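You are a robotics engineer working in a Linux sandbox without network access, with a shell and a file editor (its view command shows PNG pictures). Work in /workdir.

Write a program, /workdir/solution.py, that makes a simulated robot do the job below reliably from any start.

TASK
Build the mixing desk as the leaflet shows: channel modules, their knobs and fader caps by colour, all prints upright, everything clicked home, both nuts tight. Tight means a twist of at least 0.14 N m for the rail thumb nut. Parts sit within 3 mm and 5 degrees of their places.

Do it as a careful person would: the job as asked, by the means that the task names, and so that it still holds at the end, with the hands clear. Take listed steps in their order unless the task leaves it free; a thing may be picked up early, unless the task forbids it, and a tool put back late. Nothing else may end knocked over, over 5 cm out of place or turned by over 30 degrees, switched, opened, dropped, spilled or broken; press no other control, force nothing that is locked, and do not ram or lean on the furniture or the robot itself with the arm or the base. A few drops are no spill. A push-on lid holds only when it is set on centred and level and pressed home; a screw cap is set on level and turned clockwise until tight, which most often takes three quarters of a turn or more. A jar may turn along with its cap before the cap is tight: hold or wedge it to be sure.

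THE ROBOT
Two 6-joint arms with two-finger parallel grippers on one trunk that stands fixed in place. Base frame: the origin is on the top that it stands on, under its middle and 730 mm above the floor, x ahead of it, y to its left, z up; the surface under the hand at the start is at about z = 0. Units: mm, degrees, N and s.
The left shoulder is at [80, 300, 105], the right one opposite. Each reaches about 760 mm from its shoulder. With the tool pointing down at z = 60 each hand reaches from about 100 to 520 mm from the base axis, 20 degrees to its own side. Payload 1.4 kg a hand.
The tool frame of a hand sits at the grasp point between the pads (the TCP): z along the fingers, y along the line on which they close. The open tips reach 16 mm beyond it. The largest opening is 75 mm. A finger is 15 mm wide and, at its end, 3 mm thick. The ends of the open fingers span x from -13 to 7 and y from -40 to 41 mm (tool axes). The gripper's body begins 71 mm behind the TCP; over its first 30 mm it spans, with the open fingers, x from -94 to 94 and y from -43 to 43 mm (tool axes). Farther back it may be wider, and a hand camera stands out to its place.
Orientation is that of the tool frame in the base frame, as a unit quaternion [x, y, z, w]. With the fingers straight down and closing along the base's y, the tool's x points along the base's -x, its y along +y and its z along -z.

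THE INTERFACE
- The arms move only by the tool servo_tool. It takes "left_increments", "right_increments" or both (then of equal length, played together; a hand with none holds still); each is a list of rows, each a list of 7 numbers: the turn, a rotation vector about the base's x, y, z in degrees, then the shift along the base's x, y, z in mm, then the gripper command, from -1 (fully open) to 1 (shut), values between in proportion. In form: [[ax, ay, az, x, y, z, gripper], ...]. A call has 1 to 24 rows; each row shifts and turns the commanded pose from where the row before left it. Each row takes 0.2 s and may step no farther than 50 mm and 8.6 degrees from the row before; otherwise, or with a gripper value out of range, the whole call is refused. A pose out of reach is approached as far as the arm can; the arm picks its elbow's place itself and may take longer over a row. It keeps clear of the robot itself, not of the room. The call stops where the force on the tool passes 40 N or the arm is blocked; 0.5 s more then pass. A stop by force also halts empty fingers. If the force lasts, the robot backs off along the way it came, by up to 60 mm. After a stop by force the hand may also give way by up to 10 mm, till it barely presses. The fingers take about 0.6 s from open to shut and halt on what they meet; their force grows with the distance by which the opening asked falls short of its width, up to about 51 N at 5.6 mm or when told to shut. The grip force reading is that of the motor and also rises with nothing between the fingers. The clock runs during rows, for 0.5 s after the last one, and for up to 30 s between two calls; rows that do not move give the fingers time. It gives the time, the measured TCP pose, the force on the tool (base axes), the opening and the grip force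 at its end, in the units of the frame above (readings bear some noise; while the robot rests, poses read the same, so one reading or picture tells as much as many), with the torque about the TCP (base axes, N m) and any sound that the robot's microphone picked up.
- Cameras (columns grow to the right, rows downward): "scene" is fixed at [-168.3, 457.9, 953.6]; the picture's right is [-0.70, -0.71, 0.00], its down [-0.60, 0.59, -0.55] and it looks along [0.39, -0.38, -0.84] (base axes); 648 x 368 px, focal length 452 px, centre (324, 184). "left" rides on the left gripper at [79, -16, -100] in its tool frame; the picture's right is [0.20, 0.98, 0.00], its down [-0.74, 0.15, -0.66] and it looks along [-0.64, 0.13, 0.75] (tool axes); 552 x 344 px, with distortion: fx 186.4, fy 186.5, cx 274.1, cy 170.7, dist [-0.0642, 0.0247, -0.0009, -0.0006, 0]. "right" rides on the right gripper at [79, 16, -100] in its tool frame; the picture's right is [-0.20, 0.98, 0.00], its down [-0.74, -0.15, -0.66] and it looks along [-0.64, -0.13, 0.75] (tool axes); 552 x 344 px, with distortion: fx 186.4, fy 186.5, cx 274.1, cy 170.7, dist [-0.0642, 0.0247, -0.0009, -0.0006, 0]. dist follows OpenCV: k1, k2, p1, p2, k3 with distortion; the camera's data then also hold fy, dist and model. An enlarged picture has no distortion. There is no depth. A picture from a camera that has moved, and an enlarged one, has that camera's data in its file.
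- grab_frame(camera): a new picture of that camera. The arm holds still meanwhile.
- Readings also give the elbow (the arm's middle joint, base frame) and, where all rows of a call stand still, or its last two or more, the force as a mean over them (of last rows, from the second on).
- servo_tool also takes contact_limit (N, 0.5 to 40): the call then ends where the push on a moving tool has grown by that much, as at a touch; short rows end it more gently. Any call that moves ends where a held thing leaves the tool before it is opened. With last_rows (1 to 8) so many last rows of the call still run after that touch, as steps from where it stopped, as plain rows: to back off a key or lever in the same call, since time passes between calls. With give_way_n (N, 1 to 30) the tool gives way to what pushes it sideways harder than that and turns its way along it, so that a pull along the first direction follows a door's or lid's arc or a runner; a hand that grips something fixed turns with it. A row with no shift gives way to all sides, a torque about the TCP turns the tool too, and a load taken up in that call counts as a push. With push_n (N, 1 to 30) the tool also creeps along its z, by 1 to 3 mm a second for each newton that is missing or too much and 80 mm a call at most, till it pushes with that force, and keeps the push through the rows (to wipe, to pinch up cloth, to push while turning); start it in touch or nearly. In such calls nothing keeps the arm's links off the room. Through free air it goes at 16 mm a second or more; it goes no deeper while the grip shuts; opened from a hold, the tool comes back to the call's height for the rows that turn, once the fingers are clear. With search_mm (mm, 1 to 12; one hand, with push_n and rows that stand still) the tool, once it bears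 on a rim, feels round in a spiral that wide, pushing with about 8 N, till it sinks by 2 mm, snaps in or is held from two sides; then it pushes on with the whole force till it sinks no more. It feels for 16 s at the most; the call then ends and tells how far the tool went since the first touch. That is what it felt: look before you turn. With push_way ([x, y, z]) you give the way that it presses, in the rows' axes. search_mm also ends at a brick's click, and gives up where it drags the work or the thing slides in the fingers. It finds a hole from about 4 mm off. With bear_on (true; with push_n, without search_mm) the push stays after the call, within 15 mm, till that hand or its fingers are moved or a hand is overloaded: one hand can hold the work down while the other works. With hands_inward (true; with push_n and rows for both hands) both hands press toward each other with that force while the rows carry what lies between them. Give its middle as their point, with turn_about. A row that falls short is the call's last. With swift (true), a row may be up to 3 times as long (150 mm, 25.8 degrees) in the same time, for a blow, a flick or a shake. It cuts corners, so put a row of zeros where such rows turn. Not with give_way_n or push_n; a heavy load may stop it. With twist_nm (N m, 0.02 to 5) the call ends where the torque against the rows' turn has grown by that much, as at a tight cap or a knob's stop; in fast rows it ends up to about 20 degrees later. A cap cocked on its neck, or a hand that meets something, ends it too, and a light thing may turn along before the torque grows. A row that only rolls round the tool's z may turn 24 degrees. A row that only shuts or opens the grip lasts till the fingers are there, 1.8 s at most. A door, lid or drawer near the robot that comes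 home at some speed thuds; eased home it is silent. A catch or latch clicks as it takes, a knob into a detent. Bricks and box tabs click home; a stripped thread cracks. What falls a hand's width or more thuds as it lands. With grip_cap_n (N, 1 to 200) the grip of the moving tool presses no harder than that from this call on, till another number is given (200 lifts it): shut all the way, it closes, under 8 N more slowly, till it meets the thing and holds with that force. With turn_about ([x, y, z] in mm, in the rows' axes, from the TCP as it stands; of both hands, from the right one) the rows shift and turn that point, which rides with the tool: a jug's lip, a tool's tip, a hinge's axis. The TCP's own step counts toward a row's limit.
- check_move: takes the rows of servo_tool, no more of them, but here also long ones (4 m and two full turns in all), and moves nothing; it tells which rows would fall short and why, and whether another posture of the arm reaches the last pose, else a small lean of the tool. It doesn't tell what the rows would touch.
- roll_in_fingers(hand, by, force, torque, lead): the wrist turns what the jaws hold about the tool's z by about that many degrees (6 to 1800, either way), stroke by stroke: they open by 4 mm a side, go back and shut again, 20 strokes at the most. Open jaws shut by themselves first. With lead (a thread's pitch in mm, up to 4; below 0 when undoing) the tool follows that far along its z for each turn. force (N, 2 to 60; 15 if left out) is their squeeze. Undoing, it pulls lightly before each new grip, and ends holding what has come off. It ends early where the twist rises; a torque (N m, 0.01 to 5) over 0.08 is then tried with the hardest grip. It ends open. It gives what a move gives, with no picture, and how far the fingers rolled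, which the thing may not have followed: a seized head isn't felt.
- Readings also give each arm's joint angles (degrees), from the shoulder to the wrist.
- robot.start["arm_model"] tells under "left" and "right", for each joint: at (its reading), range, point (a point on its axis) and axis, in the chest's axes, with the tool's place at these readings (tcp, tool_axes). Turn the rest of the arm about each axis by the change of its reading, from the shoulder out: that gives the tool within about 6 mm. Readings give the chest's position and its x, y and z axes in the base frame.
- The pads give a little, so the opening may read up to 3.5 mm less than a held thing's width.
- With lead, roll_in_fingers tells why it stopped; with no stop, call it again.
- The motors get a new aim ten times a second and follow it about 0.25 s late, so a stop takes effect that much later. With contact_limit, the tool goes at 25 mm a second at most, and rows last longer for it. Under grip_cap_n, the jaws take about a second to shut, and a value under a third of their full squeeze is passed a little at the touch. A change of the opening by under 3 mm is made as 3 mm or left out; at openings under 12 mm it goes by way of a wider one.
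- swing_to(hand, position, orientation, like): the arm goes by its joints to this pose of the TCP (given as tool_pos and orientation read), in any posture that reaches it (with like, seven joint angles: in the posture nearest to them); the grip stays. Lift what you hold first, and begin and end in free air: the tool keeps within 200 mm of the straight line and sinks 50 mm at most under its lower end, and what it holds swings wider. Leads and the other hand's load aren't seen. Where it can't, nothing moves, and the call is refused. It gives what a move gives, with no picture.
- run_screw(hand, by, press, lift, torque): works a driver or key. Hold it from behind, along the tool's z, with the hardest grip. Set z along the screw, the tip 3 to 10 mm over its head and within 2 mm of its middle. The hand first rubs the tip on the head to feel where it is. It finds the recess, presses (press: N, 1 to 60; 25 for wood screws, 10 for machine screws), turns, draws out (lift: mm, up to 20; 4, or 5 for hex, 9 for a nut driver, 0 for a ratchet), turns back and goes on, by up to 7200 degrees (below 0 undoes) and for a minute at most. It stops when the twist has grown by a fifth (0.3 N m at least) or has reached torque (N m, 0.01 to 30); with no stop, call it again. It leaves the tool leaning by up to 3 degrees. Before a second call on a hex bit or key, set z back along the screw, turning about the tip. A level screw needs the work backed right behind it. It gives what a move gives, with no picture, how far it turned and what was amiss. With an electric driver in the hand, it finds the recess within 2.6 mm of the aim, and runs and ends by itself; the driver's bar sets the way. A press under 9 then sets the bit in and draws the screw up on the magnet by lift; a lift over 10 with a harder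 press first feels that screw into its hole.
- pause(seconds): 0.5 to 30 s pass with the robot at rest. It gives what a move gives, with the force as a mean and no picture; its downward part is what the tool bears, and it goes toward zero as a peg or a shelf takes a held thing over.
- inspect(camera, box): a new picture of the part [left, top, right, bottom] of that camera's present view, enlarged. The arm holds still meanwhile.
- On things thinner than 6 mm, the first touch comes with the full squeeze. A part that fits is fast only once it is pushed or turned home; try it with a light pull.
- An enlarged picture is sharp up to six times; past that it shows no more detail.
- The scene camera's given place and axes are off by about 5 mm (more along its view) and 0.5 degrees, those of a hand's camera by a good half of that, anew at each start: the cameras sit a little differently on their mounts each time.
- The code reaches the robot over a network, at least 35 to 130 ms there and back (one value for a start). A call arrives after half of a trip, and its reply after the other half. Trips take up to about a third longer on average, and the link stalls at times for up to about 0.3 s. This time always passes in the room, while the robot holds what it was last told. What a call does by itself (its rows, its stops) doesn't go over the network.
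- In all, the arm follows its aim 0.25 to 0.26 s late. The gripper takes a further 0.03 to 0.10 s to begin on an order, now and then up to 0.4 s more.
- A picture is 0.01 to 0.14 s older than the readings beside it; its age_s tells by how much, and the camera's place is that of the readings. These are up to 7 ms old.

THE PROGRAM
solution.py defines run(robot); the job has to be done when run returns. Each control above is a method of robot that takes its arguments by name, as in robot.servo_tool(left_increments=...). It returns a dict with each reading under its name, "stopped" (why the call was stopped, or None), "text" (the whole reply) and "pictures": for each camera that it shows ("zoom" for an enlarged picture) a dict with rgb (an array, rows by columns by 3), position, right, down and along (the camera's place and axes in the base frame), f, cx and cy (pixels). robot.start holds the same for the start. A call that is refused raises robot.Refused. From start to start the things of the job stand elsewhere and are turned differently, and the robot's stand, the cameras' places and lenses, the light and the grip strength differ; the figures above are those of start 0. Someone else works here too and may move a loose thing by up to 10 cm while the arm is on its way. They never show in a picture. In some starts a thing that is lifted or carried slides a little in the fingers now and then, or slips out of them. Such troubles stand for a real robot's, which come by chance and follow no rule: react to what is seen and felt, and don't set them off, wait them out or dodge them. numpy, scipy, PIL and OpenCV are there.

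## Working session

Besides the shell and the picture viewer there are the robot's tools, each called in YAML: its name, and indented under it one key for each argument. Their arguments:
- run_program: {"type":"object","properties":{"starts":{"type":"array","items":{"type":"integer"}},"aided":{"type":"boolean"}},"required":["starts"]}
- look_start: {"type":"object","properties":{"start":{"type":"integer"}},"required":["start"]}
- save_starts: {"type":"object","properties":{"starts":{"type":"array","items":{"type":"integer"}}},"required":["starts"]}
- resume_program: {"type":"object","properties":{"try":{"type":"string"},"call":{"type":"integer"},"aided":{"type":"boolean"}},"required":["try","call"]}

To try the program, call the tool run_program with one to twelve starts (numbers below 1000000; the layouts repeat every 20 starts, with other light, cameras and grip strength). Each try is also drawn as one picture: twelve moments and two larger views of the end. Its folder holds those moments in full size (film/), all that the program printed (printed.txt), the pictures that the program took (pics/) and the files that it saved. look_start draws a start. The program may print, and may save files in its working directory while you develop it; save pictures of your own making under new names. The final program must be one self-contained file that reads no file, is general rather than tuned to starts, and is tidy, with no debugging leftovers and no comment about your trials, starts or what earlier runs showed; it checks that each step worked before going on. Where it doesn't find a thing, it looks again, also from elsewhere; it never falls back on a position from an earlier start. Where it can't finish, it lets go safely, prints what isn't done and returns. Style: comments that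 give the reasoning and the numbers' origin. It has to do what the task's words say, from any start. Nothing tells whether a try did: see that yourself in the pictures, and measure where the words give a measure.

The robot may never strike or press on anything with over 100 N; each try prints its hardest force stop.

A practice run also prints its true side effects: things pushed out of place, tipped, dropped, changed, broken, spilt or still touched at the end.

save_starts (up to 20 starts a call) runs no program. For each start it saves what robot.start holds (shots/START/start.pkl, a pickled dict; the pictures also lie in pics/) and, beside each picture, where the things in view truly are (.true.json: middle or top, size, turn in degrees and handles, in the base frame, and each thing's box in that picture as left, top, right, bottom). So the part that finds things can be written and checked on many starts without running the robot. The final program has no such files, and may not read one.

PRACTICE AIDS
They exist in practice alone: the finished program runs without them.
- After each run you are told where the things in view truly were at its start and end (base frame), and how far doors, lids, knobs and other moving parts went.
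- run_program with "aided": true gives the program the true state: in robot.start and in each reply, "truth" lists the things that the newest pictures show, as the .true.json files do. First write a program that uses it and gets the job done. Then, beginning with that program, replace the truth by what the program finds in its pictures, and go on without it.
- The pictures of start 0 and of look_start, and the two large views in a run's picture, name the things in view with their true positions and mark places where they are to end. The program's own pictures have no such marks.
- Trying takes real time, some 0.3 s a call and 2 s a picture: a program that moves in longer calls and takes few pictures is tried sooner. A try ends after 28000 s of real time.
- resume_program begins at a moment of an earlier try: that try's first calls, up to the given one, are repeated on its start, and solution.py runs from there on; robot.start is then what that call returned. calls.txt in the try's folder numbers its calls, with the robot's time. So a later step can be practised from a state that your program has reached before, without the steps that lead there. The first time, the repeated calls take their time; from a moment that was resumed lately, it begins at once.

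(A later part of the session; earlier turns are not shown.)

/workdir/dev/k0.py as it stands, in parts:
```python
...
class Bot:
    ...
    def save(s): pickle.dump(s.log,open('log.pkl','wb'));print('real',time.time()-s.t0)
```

View /workdir/runs/040_start203/film.png

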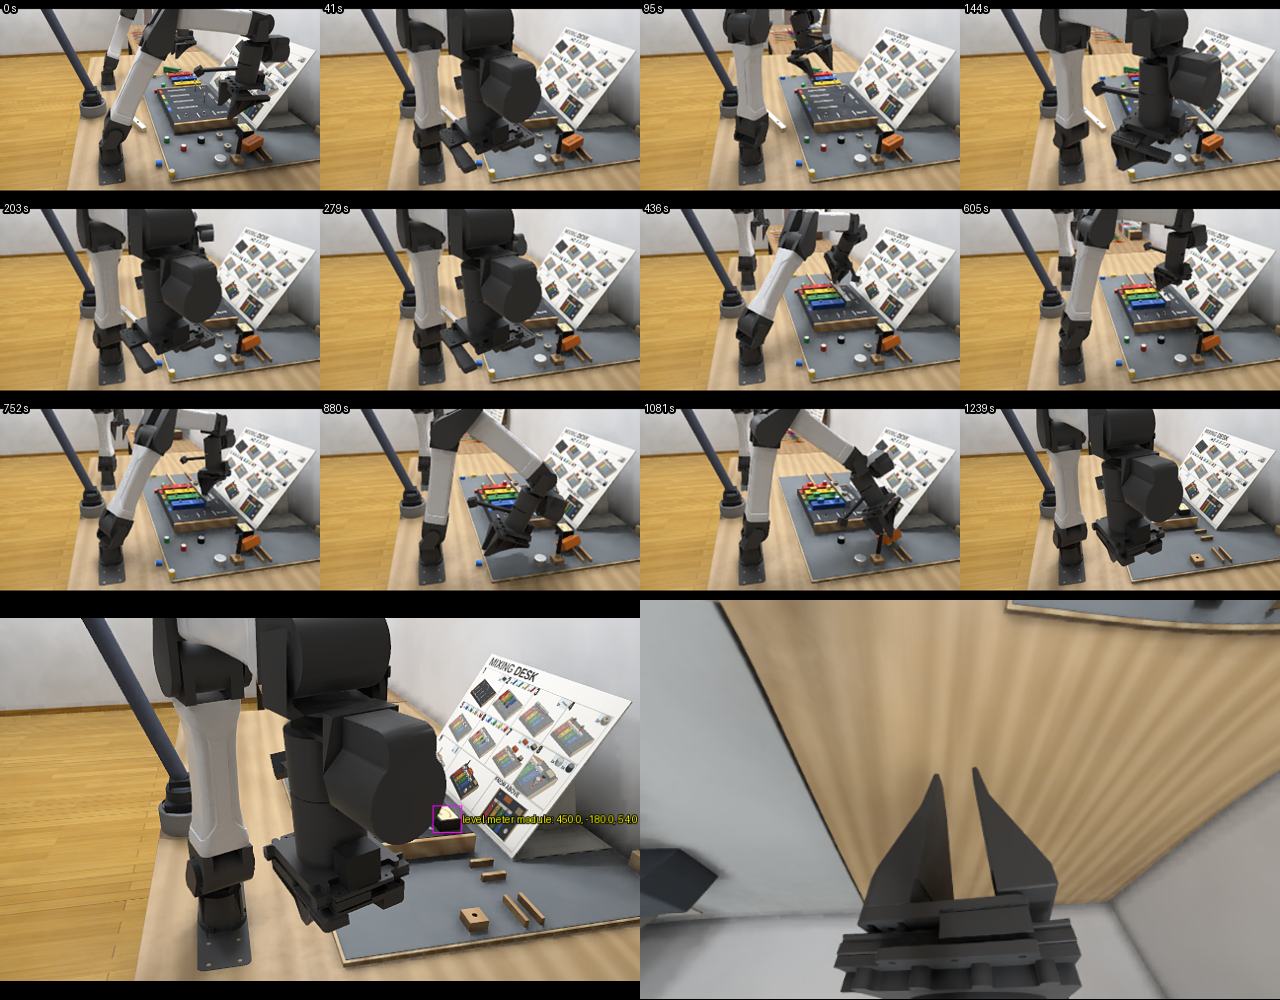

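```bash
cd /workdir; cmp solution.py bak_040/solution_built.txt && echo same; ls runs | grep 040; for s in 201 203 206 208 210 211; do echo "== $s"; ls runs/040_start$s; ls runs/040_start$s/pics/*.png | tail -8; done
```

```text
same
040_start200
040_start201
040_start202
040_start203
040_start204
040_start205
040_start206
040_start207
040_start208
040_start209
040_start210
040_start211
== 201
calls.txt
film
film.png
pics
printed.txt
solution.py
runs/040_start201/pics/969_zoom.png
runs/040_start201/pics/971_zoom.png
runs/040_start201/pics/973_zoom.png
runs/040_start201/pics/975_zoom.png
runs/040_start201/pics/982_zoom.png
runs/040_start201/pics/986_zoom.png
runs/040_start201/pics/988_zoom.png
runs/040_start201/pics/990_zoom.png
== 203
calls.txt
film
film.png
pics
printed.txt
solution.py
runs/040_start203/pics/917_zoom.png
runs/040_start203/pics/923_zoom.png
runs/040_start203/pics/925_zoom.png
runs/040_start203/pics/927_zoom.png
runs/040_start203/pics/929_zoom.png
runs/040_start203/pics/931_zoom.png
runs/040_start203/pics/933_zoom.png
runs/040_start203/pics/943_zoom.png
== 206
calls.txt
film
film.png
pics
printed.txt
solution.py
runs/040_start206/pics/879_zoom.png
runs/040_start206/pics/881_zoom.png
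runs/040_start206/pics/887_zoom.png
runs/040_start206/pics/894_zoom.png
runs/040_start206/pics/900_zoom.png
runs/040_start206/pics/902_zoom.png
runs/040_start206/pics/904_zoom.png
runs/040_start206/pics/915_zoom.png
== 208
calls.txt
film
film.png
pics
printed.txt
solution.py
runs/040_start208/pics/912_zoom.png
runs/040_start208/pics/919_zoom.png
runs/040_start208/pics/921_zoom.png
runs/040_start208/pics/923_zoom.png
runs/040_start208/pics/925_zoom.png
runs/040_start208/pics/927_zoom.png
runs/040_start208/pics/929_zoom.png
runs/040_start208/pics/938_zoom.png
== 210
calls.txt
film
film.png
pics
printed.txt
solution.py
runs/040_start210/pics/938_zoom.png
runs/040_start210/pics/945_zoom.png
runs/040_start210/pics/952_zoom.png
runs/040_start210/pics/958_zoom.png
runs/040_start210/pics/961_zoom.png
runs/040_start210/pics/963_zoom.png
runs/040_start210/pics/965_zoom.png
runs/040_start210/pics/976_zoom.png
== 211
calls.txt
film
film.png
pics
printed.txt
solution.py
runs/040_start211/pics/927_zoom.png
runs/040_start211/pics/929_zoom.png
runs/040_start211/pics/936_zoom.png
runs/040_start211/pics/943_zoom.png
runs/040_start211/pics/950_zoom.png
runs/040_start211/pics/952_zoom.png
runs/040_start211/pics/954_zoom.png
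runs/040_start211/pics/963_zoom.png
```

```bash
cd /workdir; for s in 202 210 211; do echo "===== $s"; cat runs/040_start$s/printed.txt | head -80; done
```

```text
===== 202
red knob: it meets something above its seat
red fader cap: it is no longer where it was
aerial: it does not go in
aerial: the right arm cannot reach
aerial: it does not go in
The desk is built.
===== 210
blue fader cap: it is no longer where it was
battery: it is not to be seen between the fingers
The desk is built.
===== 211
yellow knob: it is not to be seen between the fingers
meter: it is no longer where it was
The desk is built.
```

```bash
cd /workdir; for s in 201 203 206 208 210 211; do echo "== $s"; ls runs/040_start$s/film | tail -5; ls runs/040_start$s/pics/*.png | sed 's/.*\///' | sort -n | tail -6 | tr '\n' ' '; echo; tail -5 runs/040_start$s/calls.txt | cut -c1-160; done; grep -n "^def \|^class \|    def " solution.py | tail -60; sed -n '/^def run/,$p' solution.py
```

```text
== 201
07_656s.png
08_772s.png
09_952s.png
10_1117s.png
11_1307s.png
973_zoom.png 975_zoom.png 982_zoom.png 986_zoom.png 988_zoom.png 990_zoom.png 
939 1296.2 s servo_tool
940 1297.2 s servo_tool
941 1299.2 s servo_tool
942 1304.7 s servo_tool
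943 1306.7 s servo_tool
== 203
07_605s.png
08_752s.png
09_880s.png
10_1081s.png
11_1239s.png
925_zoom.png 927_zoom.png 929_zoom.png 931_zoom.png 933_zoom.png 943_zoom.png 
888 1228.6 s servo_tool
889 1229.8 s servo_tool
890 1231.7 s servo_tool
891 1237.2 s servo_tool
892 1239.3 s servo_tool
== 206
07_651s.png
08_805s.png
09_940s.png
10_1159s.png
11_1286s.png
887_zoom.png 894_zoom.png 900_zoom.png 902_zoom.png 904_zoom.png 915_zoom.png 
859 1275.2 s servo_tool
860 1276.2 s servo_tool
861 1278.2 s servo_tool
862 1283.9 s servo_tool
863 1286.0 s servo_tool
== 208
07_567s.png
08_748s.png
09_929s.png
10_1090s.png
11_1243s.png
921_zoom.png 923_zoom.png 925_zoom.png 927_zoom.png 929_zoom.png 938_zoom.png 
884 1232.3 s servo_tool
885 1233.5 s servo_tool
886 1235.5 s servo_tool
887 1240.9 s servo_tool
888 1243.0 s servo_tool
== 210
07_673s.png
08_834s.png
09_975s.png
10_1205s.png
11_1343s.png
952_zoom.png 958_zoom.png 961_zoom.png 963_zoom.png 965_zoom.png 976_zoom.png 
918 1333.4 s servo_tool
919 1334.4 s servo_tool
920 1335.5 s servo_tool
921 1337.5 s servo_tool
922 1342.6 s servo_tool
== 211
07_661s.png
08_816s.png
09_953s.png
10_1174s.png
11_1339s.png
936_zoom.png 943_zoom.png 950_zoom.png 952_zoom.png 954_zoom.png 963_zoom.png 
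906 1327.4 s servo_tool
907 1328.6 s servo_tool
908 1330.5 s servo_tool
909 1336.0 s servo_tool
910 1338.8 s servo_tool
1916:    def note(self, arm, part, picture, found, view):
1928:    def clashes(self, part):
1934:    def survey(self, wanted, centre, size, *searches):
1936:        def found():
1950:    def comb(self, part):
1976:    def inspect(self, arm, part):
1983:    def confirm(self, part, views=0):
1985:        def elsewhere(q, eyes):
1996:    def find(self, part):
2042:def open_for(width):
2046:def way_out(part, holds):
2051:def awry(T):
2056:def backed(tools, by):
2062:class Planner(Scout):
2065:    def posture_cost(self, arm, tools, *others, reserve=RESERVE):
2076:    def crowding(self, arm, room, tools, widths, reserve=RESERVE):
2085:    def site(self, arm, room, part, T, holds, toll, reserve=RESERVE):
2106:    def seating(self, arm, room, part, holds, reserve=RESERVE):
2116:    def direct(self, part, T, rooms, seatings, reserve=RESERVE):
2125:    def attitudes(self, arm, part, hold, width):
2144:    def onward(self, part, lying, moves, seatings):
2154:    def spots(self, arm, room, part, lying, tool, width, seatings):
2177:    def layover(self, arm, part, hold, width, rooms, seatings):
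2192:    def outlook(self, part, whim):
2200:    def askew(self, part, rooms):
2225:    def choose(self, part, whim):
2250:    def haul(self, part):
2305:def likeliest(misses):
2312:    def caught(points):
2319:class Job(Planner):
2322:    def __init__(self, robot):
2326:    def pick(self, part, whim):
2357:    def drag(self, part):
2376:    def reach(self, arm, tool, distance):
2382:    def check_grip(self):
2387:    def fit_load(self, part, view):
2403:    def look_at_load(self, part):
2415:    def look_at_desk(self, arm, view):
2426:    def locate(self, part):
2438:    def set_on(self, part, seat):
2457:    def clicked(self):
2460:    def touch(self, limit=TOUCH):
2467:    def press(self, part, limit):
2475:    def draw_out(self, by):
2488:    def insert(self, part, seat):
2521:    def let_go(self, part):
2528:    def find_on_desk(self, arm, part):
2537:    def near_seat(self, arm, part, rise=0):
2544:    def seat(self, part, tool):
2559:    def put_down(self, part, tool):
2570:    def carry(self, part, direct, whim=0):
2585:    def stroke(self, part):
2607:    def wind(self, arm, path):
2619:    def tighten(self, part):
2652:    def rescue(self, part):
2674:    def recover(self, part):
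2688:    def fit_part(self, part, whim):
2702:    def build(self):
2709:    def assemble(self):
2727:def run(robot):
def run(robot):
    job = Job(robot)
    try:
        job.build()
    except Setback as why:
        print(f"Giving up: {why}")
    for arm in job.arms:
        with contextlib.suppress(Setback):
            job.park(arm)
    left = [part.name for part in job.parts if not part.done]
    print(f"Not done: {', '.join(left)}" if left else "The desk is built.")
```

```bash
cd /workdir; cat > /tmp/mont.py <<'E'
import glob, os, sys, json
from PIL import Image, ImageDraw
def last(s,n):
    fs=sorted(glob.glob(f'runs/040_start{s}/pics/*.png'), key=lambda f:int(os.path.basename(f).split('_')[0]))
    return fs[-n:]
for name,ss in (('a',(201,203,206)),('b',(208,210,211))):
    W,H=480,360
    n=4
    M=Image.new('RGB',(W*n,H*3))
    for r,s in enumerate(ss):
        for c,f in enumerate(last(s,n)):
            im=Image.open(f).convert('RGB'); im.thumbnail((W,H))
            ImageDraw.Draw(im).text((4,4),f'{s} {os.path.basename(f)}',fill=(255,255,0))
            M.paste(im,(c*W,r*H))
    M.save(f'/tmp/last_{name}.png')
E
python /tmp/mont.py; python - <<'E'
from PIL import Image
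import glob
for f in sorted(glob.glob('/workdir/runs/040_start203/film/*')): print(f, Image.open(f).size)
E
grep -n "def parts_of\|def make_parts\|ORDER\|order" solution.py | head -20; sed -n 2702,2726p solution.py
```

```text
/workdir/runs/040_start203/film/00_0s.png (640, 400)
/workdir/runs/040_start203/film/01_41s.png (640, 400)
/workdir/runs/040_start203/film/02_95s.png (640, 400)
/workdir/runs/040_start203/film/03_144s.png (640, 400)
/workdir/runs/040_start203/film/04_203s.png (640, 400)
/workdir/runs/040_start203/film/05_279s.png (640, 400)
/workdir/runs/040_start203/film/06_436s.png (640, 400)
/workdir/runs/040_start203/film/07_605s.png (640, 400)
/workdir/runs/040_start203/film/08_752s.png (640, 400)
/workdir/runs/040_start203/film/09_880s.png (640, 400)
/workdir/runs/040_start203/film/10_1081s.png (640, 400)
/workdir/runs/040_start203/film/11_1239s.png (640, 400)
1:"""Builds the mixing desk in the leaflet's order.
482:    def inside(self, pixels, border=3):
483:        return ((pixels > border) & (pixels < self.size - 1 - border)).all(-1)
488:                         borderMode=cv2.BORDER_REPLICATE)
506:        """Which points are near, seen steeply enough and clear of the border and the hand."""
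561:        change = gaussian_filter1d(profile, 0.7 / step, axis=1, order=1, mode="nearest") / step
1402:    """All parts, in the leaflet's order."""
1958:        order = np.argsort(norm((spots - part.last_seen)[:, :2]) * (1 + 2 * off_desk))
1960:        for spot in spots[order[:9 + 12 * part.lost]]:
2095:        order = np.argsort(cost, None)[:np.isfinite(cost).sum()]
2097:        for batch in np.array_split(order, range(150, len(order), 150)):
    def build(self):
        self.find_desk()
        for arm in self.arms:
            self.calibrate(arm)
        self.survey(self.parts, np.zeros(3), (300, 600), QUICK, THOROUGH)
        self.assemble()

    def assemble(self):
        for part in self.parts:
            setbacks = 0
            for _ in range(GOES):
                if part.done or part.lost == HUNTS:
                    break
                try:
                    self.fit_part(part, 0.7 * max(setbacks - 1, 0))
                # A ValueError comes of a fit with too few edges to go by.
                except (Setback, ValueError) as why:
                    print(f"{part.name}: {why}")
                    setbacks += 1
                    self.recover(part)
            if not part.done:
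                raise Setback(f"the {part.name} could not be fitted")
            self.furnish()
```

View /tmp/last_a.png

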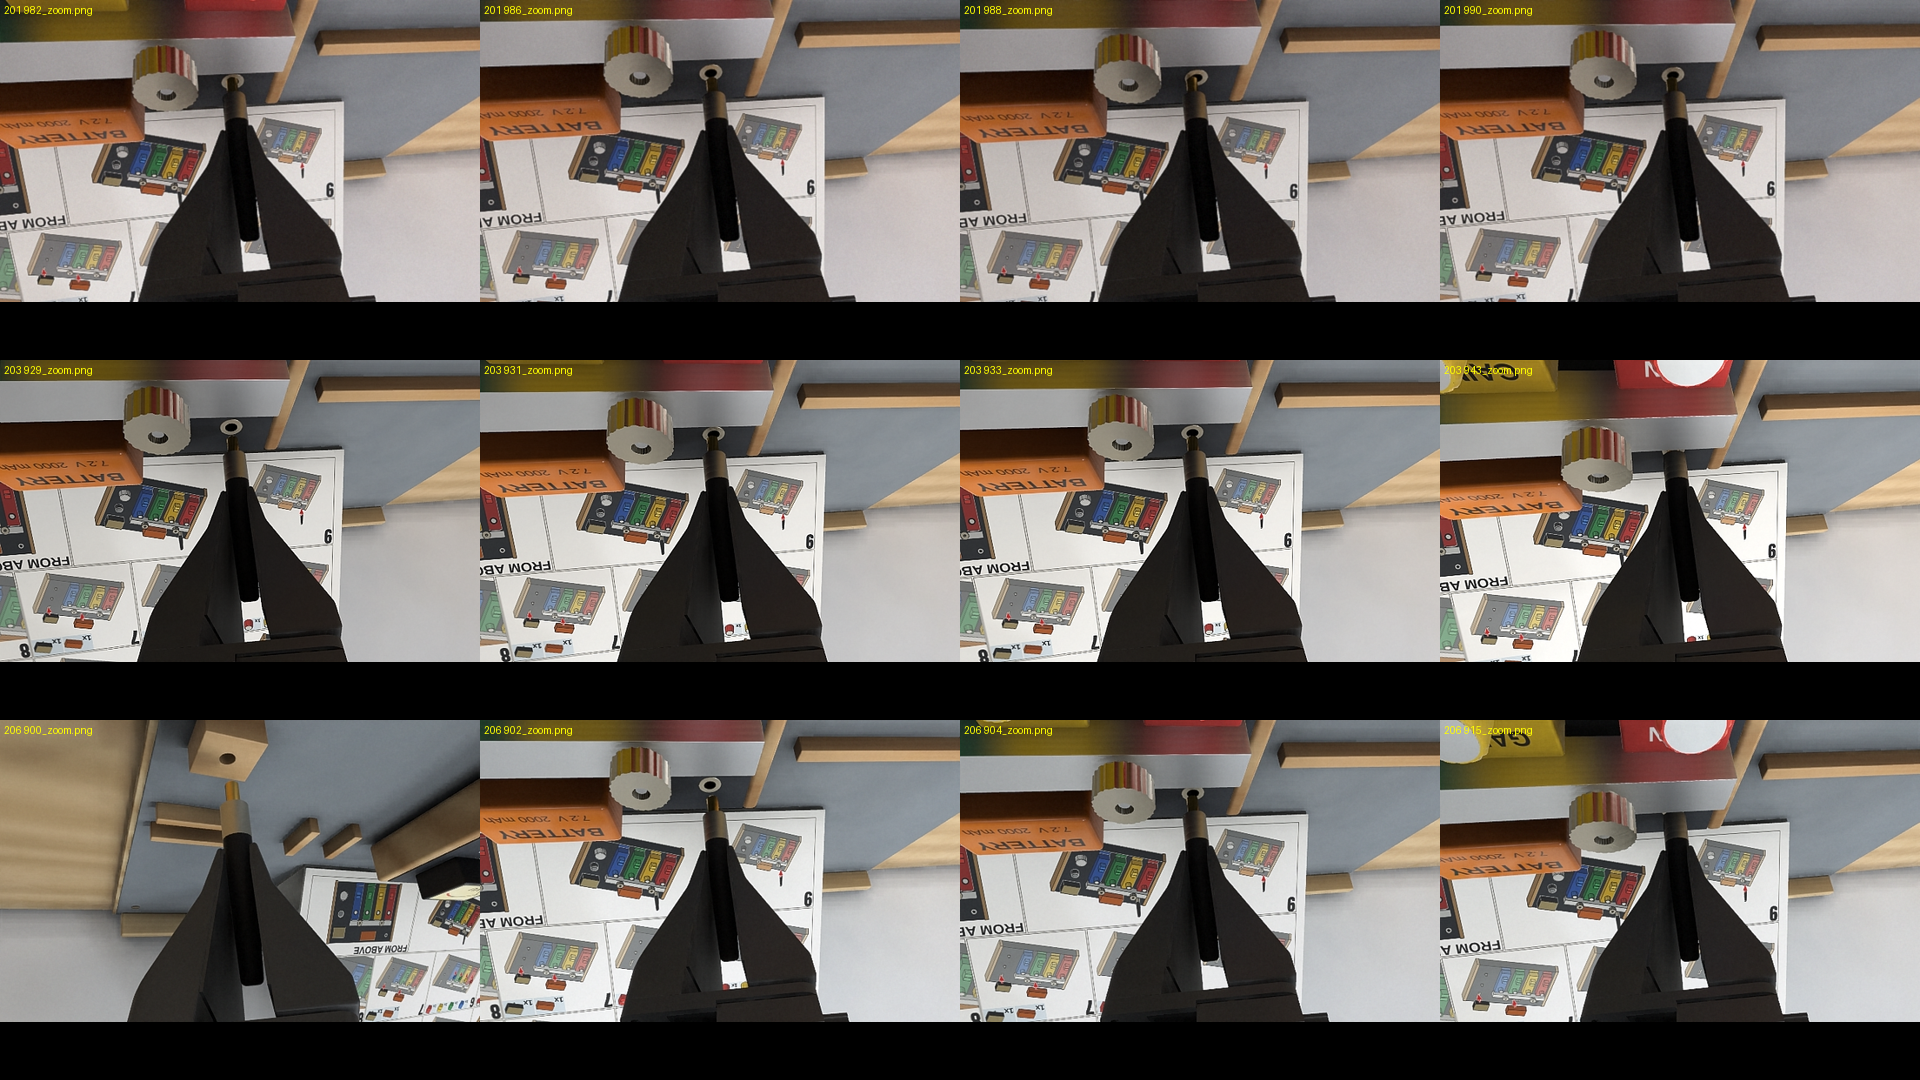

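View /tmp/last_b.png

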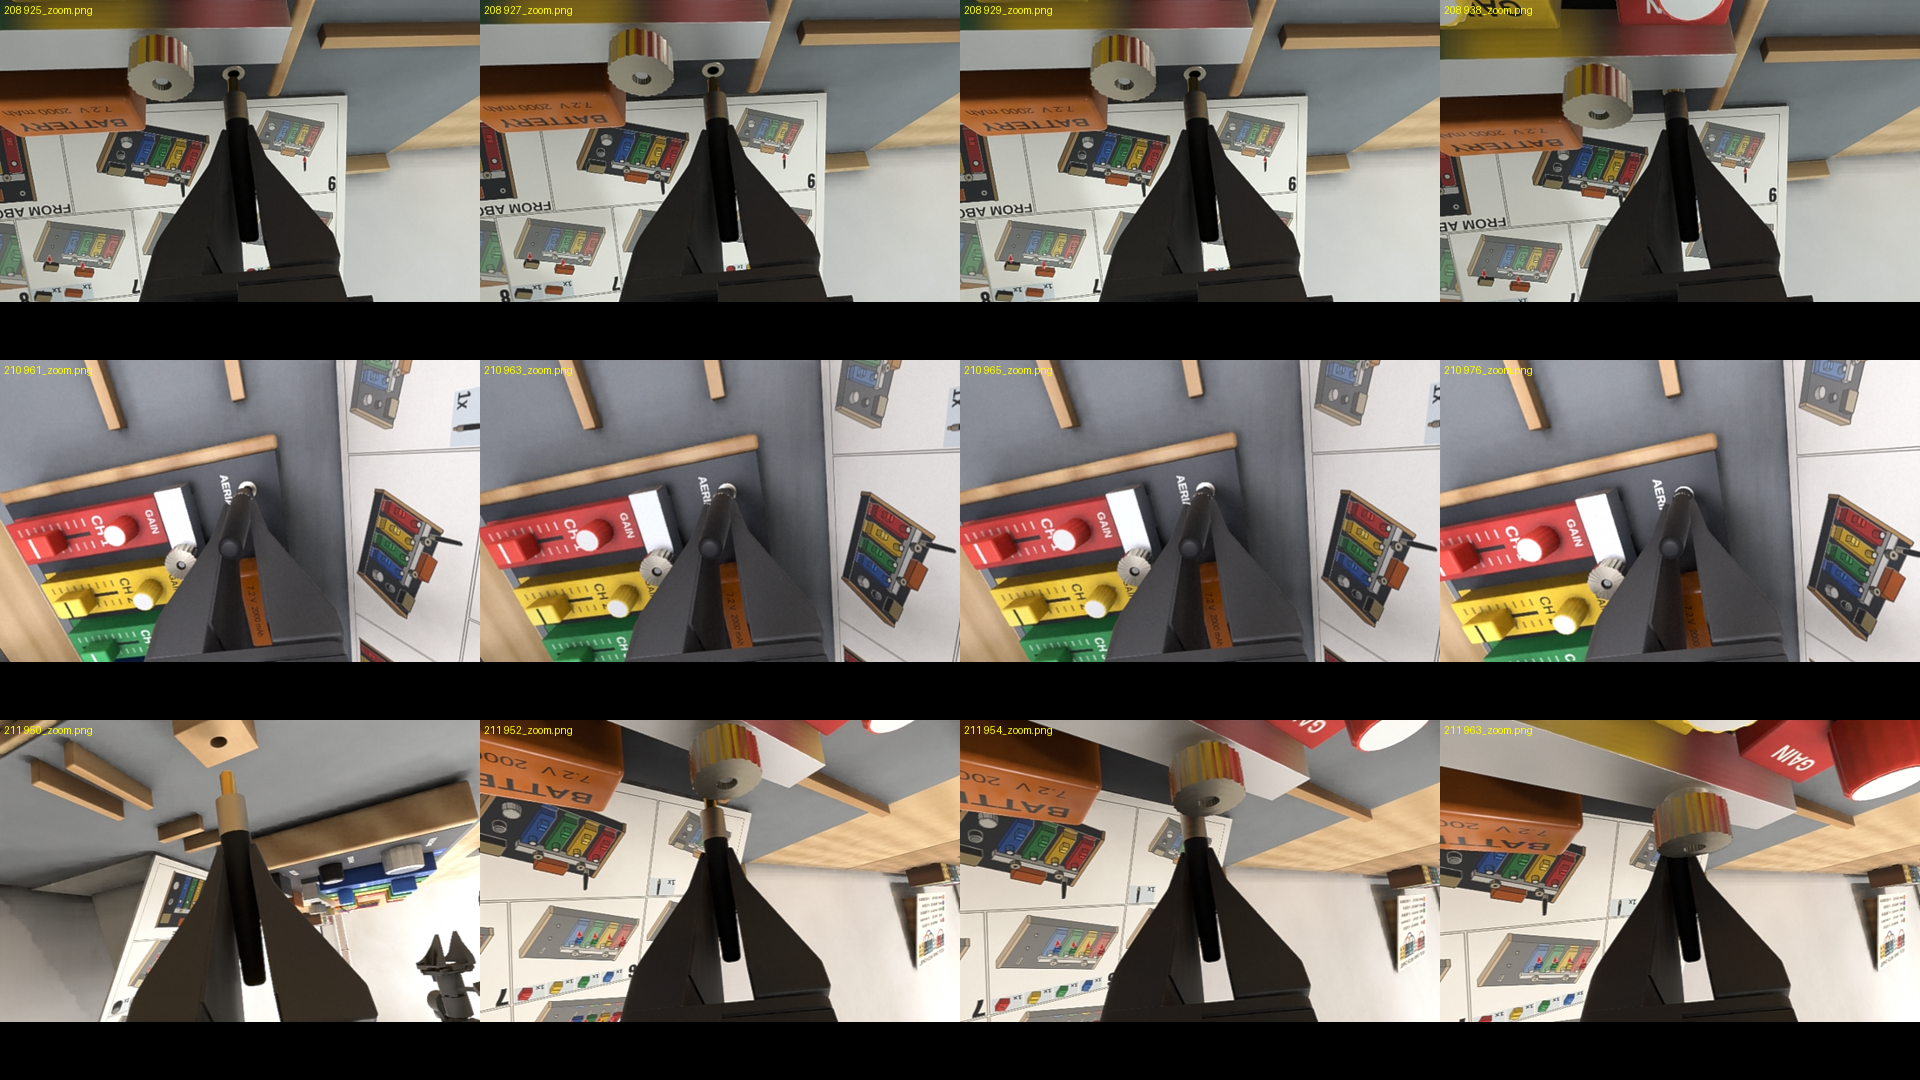

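```bash
cd /workdir; cat > /tmp/sheet.py <<'E'
import glob, os, sys
from PIL import Image, ImageDraw
s,lo,hi,out=sys.argv[1],int(sys.argv[2]),int(sys.argv[3]),sys.argv[4]
step=int(sys.argv[5]) if len(sys.argv)>5 else 1
fs=sorted(glob.glob(f'runs/040_start{s}/pics/*.png'), key=lambda f:int(os.path.basename(f).split('_')[0]))
fs=[f for f in fs if lo<=int(os.path.basename(f).split('_')[0])<=hi][::step]
W,H=240,152; n=8
M=Image.new('RGB',(W*n,H*((len(fs)+n-1)//n)))
for i,f in enumerate(fs):
    im=Image.open(f).convert('RGB'); im.thumbnail((W,H))
    ImageDraw.Draw(im).text((2,2),os.path.basename(f)[:-4],fill=(255,0,255))
    M.paste(im,(i%n*W,i//n*H))
M.save(out); print(len(fs), M.size)
E
python /tmp/sheet.py 210 680 860 /tmp/s210.png; python /tmp/sheet.py 211 400 580 /tmp/s211.png; grep -n "not to be seen" -B14 -A3 solution.py | head -70
```

```text
38 (1920, 760)
27 (1920, 608)
1599-    def find_desk(self):
1600-        """Swing the drawn-in arms about until one sees the desk; from then on all is placed
1601-        from it. Nothing is known yet of what stands where, so the hands go up first."""
1602-        for arm in self.arms:
1603-            arm.follow([arm.aim - 8 * SHOULDER, np.r_[arm.aim[0], TUCKED[1:]]])
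1604-        for waist, arm in itertools.product((-35, 0, -60, 30), self.arms):
1605-            arm.follow([np.r_[waist * arm.sign, TUCKED[1:]]])
1606-            desk = spot_desk(arm.look([]), -TABLE)
1607-            arm.follow([self.parking(arm)])
1608-            if good_desk(desk):
1609-                yaw = rotvec(desk.T)[2]
1610-                for each in self.arms:
1611-                    each.stand = inv(at(place(desk.T)[:2], -TABLE) @ turn(Z, yaw)) @ each.foot
1612-                return self.furnish()
1613:        raise Setback("the desk is not to be seen")
1614-
1615-    def calibrate(self, arm):
1616-        """Look at the desk in postures that differ as much as they can."""
--
2397-        sliding = leeway((2, 10, 2), (aside, 0.8, aside)) ** 2 + np.outer(down, down)
2398-        fits = [fit([(part.shape, tool @ self.held)], view, axes @ np.linalg.cholesky(doubt))
2399-                for doubt in (self.doubt + FIRM ** 2, sliding)]
2400-        return [found._replace(T=inv(tool) @ found.T, covariance=axes.T @ found.covariance @ axes)
2401-                for found in fits]
2402-
2403-    def look_at_load(self, part):
2404-        """See from close by how the part sits in the fingers."""
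2405-        arm = self.arm
2406-        view = arm.look(self.things(but=part), apply(arm.tool @ self.held, part.shape.centre),
2407-                        part.shape.radius + 15)
2408-        firm, slid = self.fit_load(part, view)
2409-        found = slid if slid.score > firm.score + 0.1 and merit(slid) > merit(firm) else firm
2410-        if found.score < part.least_score - 0.15:
2411:            raise Setback("it is not to be seen between the fingers")
2412-        self.held, self.doubt = found.T, found.covariance
2413-        arm.load = balls(apply(self.held, part.skin[::3]), 2)
2414-
```

View /tmp/s210.png

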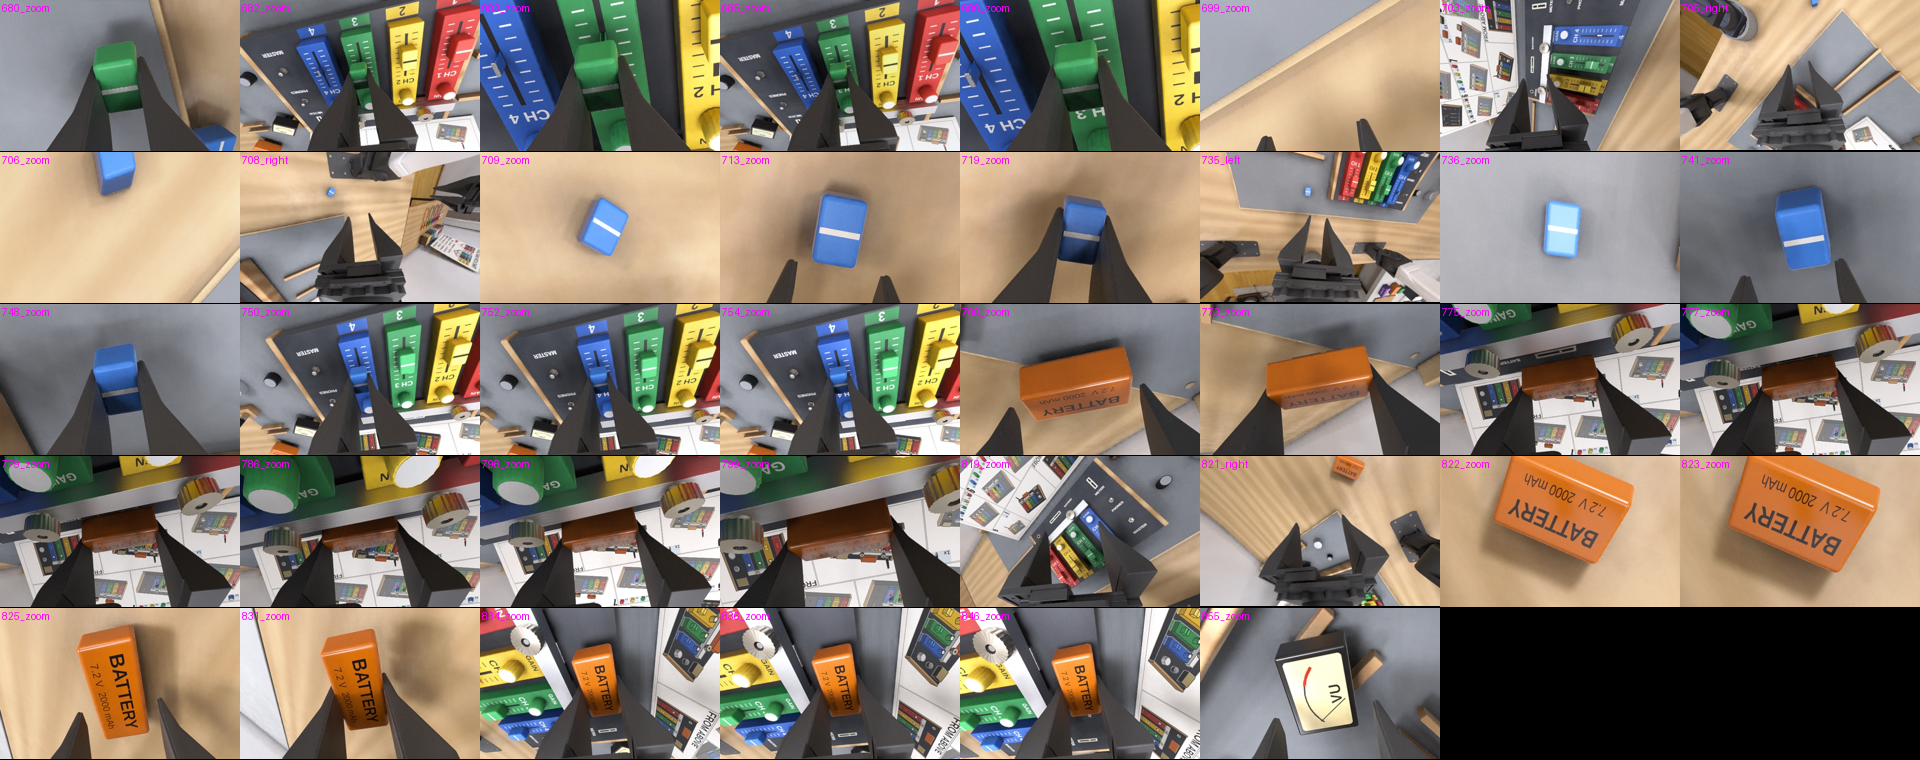

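View /tmp/s211.png

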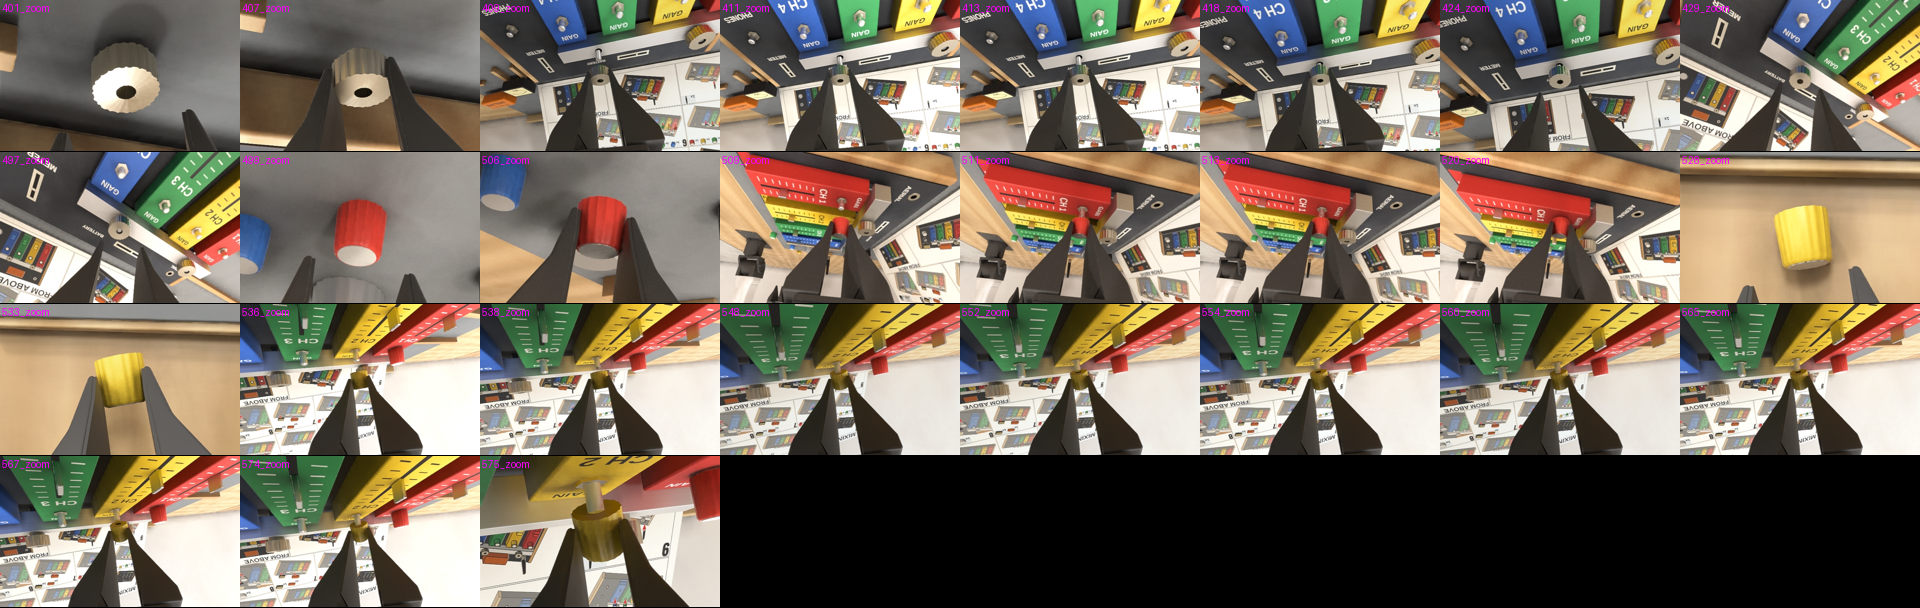

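```bash
cd /workdir; sed -n 2559,2569p solution.py; sed -n 2674,2701p solution.py; python /tmp/sheet.py 211 574 640 /tmp/s211b.png; python /tmp/sheet.py 201 940 1100 /tmp/s201.png; python - <<'E'
from PIL import Image
a=Image.open('/tmp/s211b.png'); b=Image.open('/tmp/s201.png')
fs=['/workdir/runs/040_start201/film/11_1307s.png','/workdir/runs/040_start211/film/11_1339s.png']
M=Image.new('RGB',(1920,a.height+b.height+600))
M.paste(a,(0,0)); M.paste(b,(0,a.height))
for i,f in enumerate(fs): M.paste(Image.open(f).convert('RGB').resize((960,600),Image.LANCZOS),(960*i,a.height+b.height))
M.save('/tmp/both.png')
E
```

```text
    def put_down(self, part, tool):
        arm = self.arm
        self.go(arm, arm.joints(at(0, 0, part.lift) @ tool), but=part)
        arm.glide(at(0, 0, UNEVEN) @ tool)
        self.touch(TOUCH - 2)
        arm.relax()
        arm.lower(-1)
        self.let_go(part)
        part.forget(nearby=True)
        part.layovers += 1

    def recover(self, part):
        """After a setback: empty the hand, draw it back, and look whether the desk is still
        in its place."""
        if self.arm:
            self.rescue(part)
        elif not part.seated:
            part.forget(nearby=True)
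        for arm in self.arms:
            if not self.parked(arm) and place(arm.tool)[2] < 60:
                with contextlib.suppress(Setback):
                    arm.grip(max(arm.span, arm.opening + 6))
                    arm.glide(backed(arm.tool, 20))
        self.check_desk()

    def fit_part(self, part, whim):
        """One go at a part."""
        if not part.seated:
            self.find(part)
            if whim:
                # What seems to be in the way may have been moved, or misread.
                for near in [p for p in self.parts if p.T is not None and not p.seated
                             and norm(p.middle - part.middle) < 80]:
                    self.confirm(near, 1)
                self.find(part)
            self.carry(part, self.pick(part, whim))
        if part.seated and not part.done:
            self.tighten(part)

15 (1920, 304)
14 (1920, 304)
```

View /tmp/both.png

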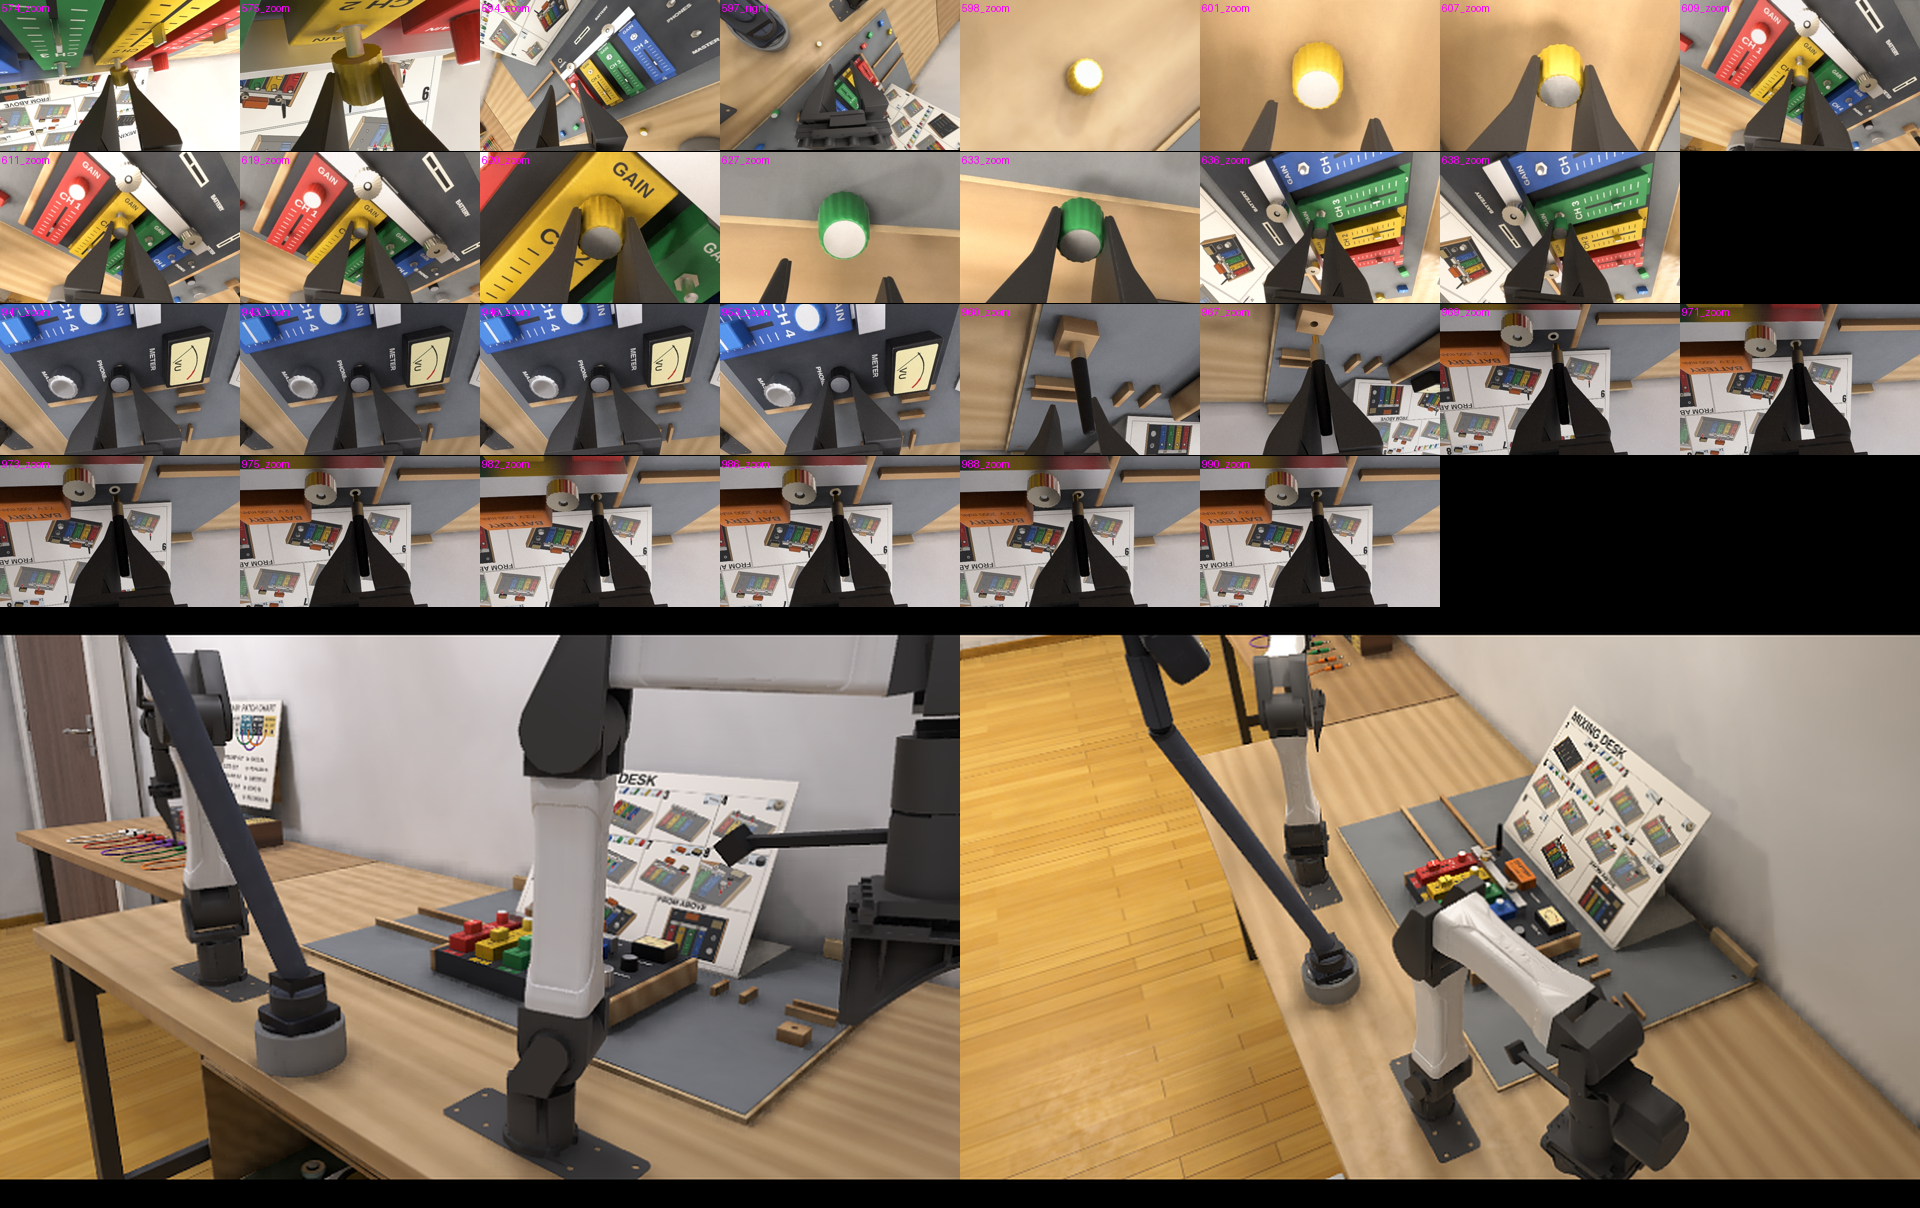

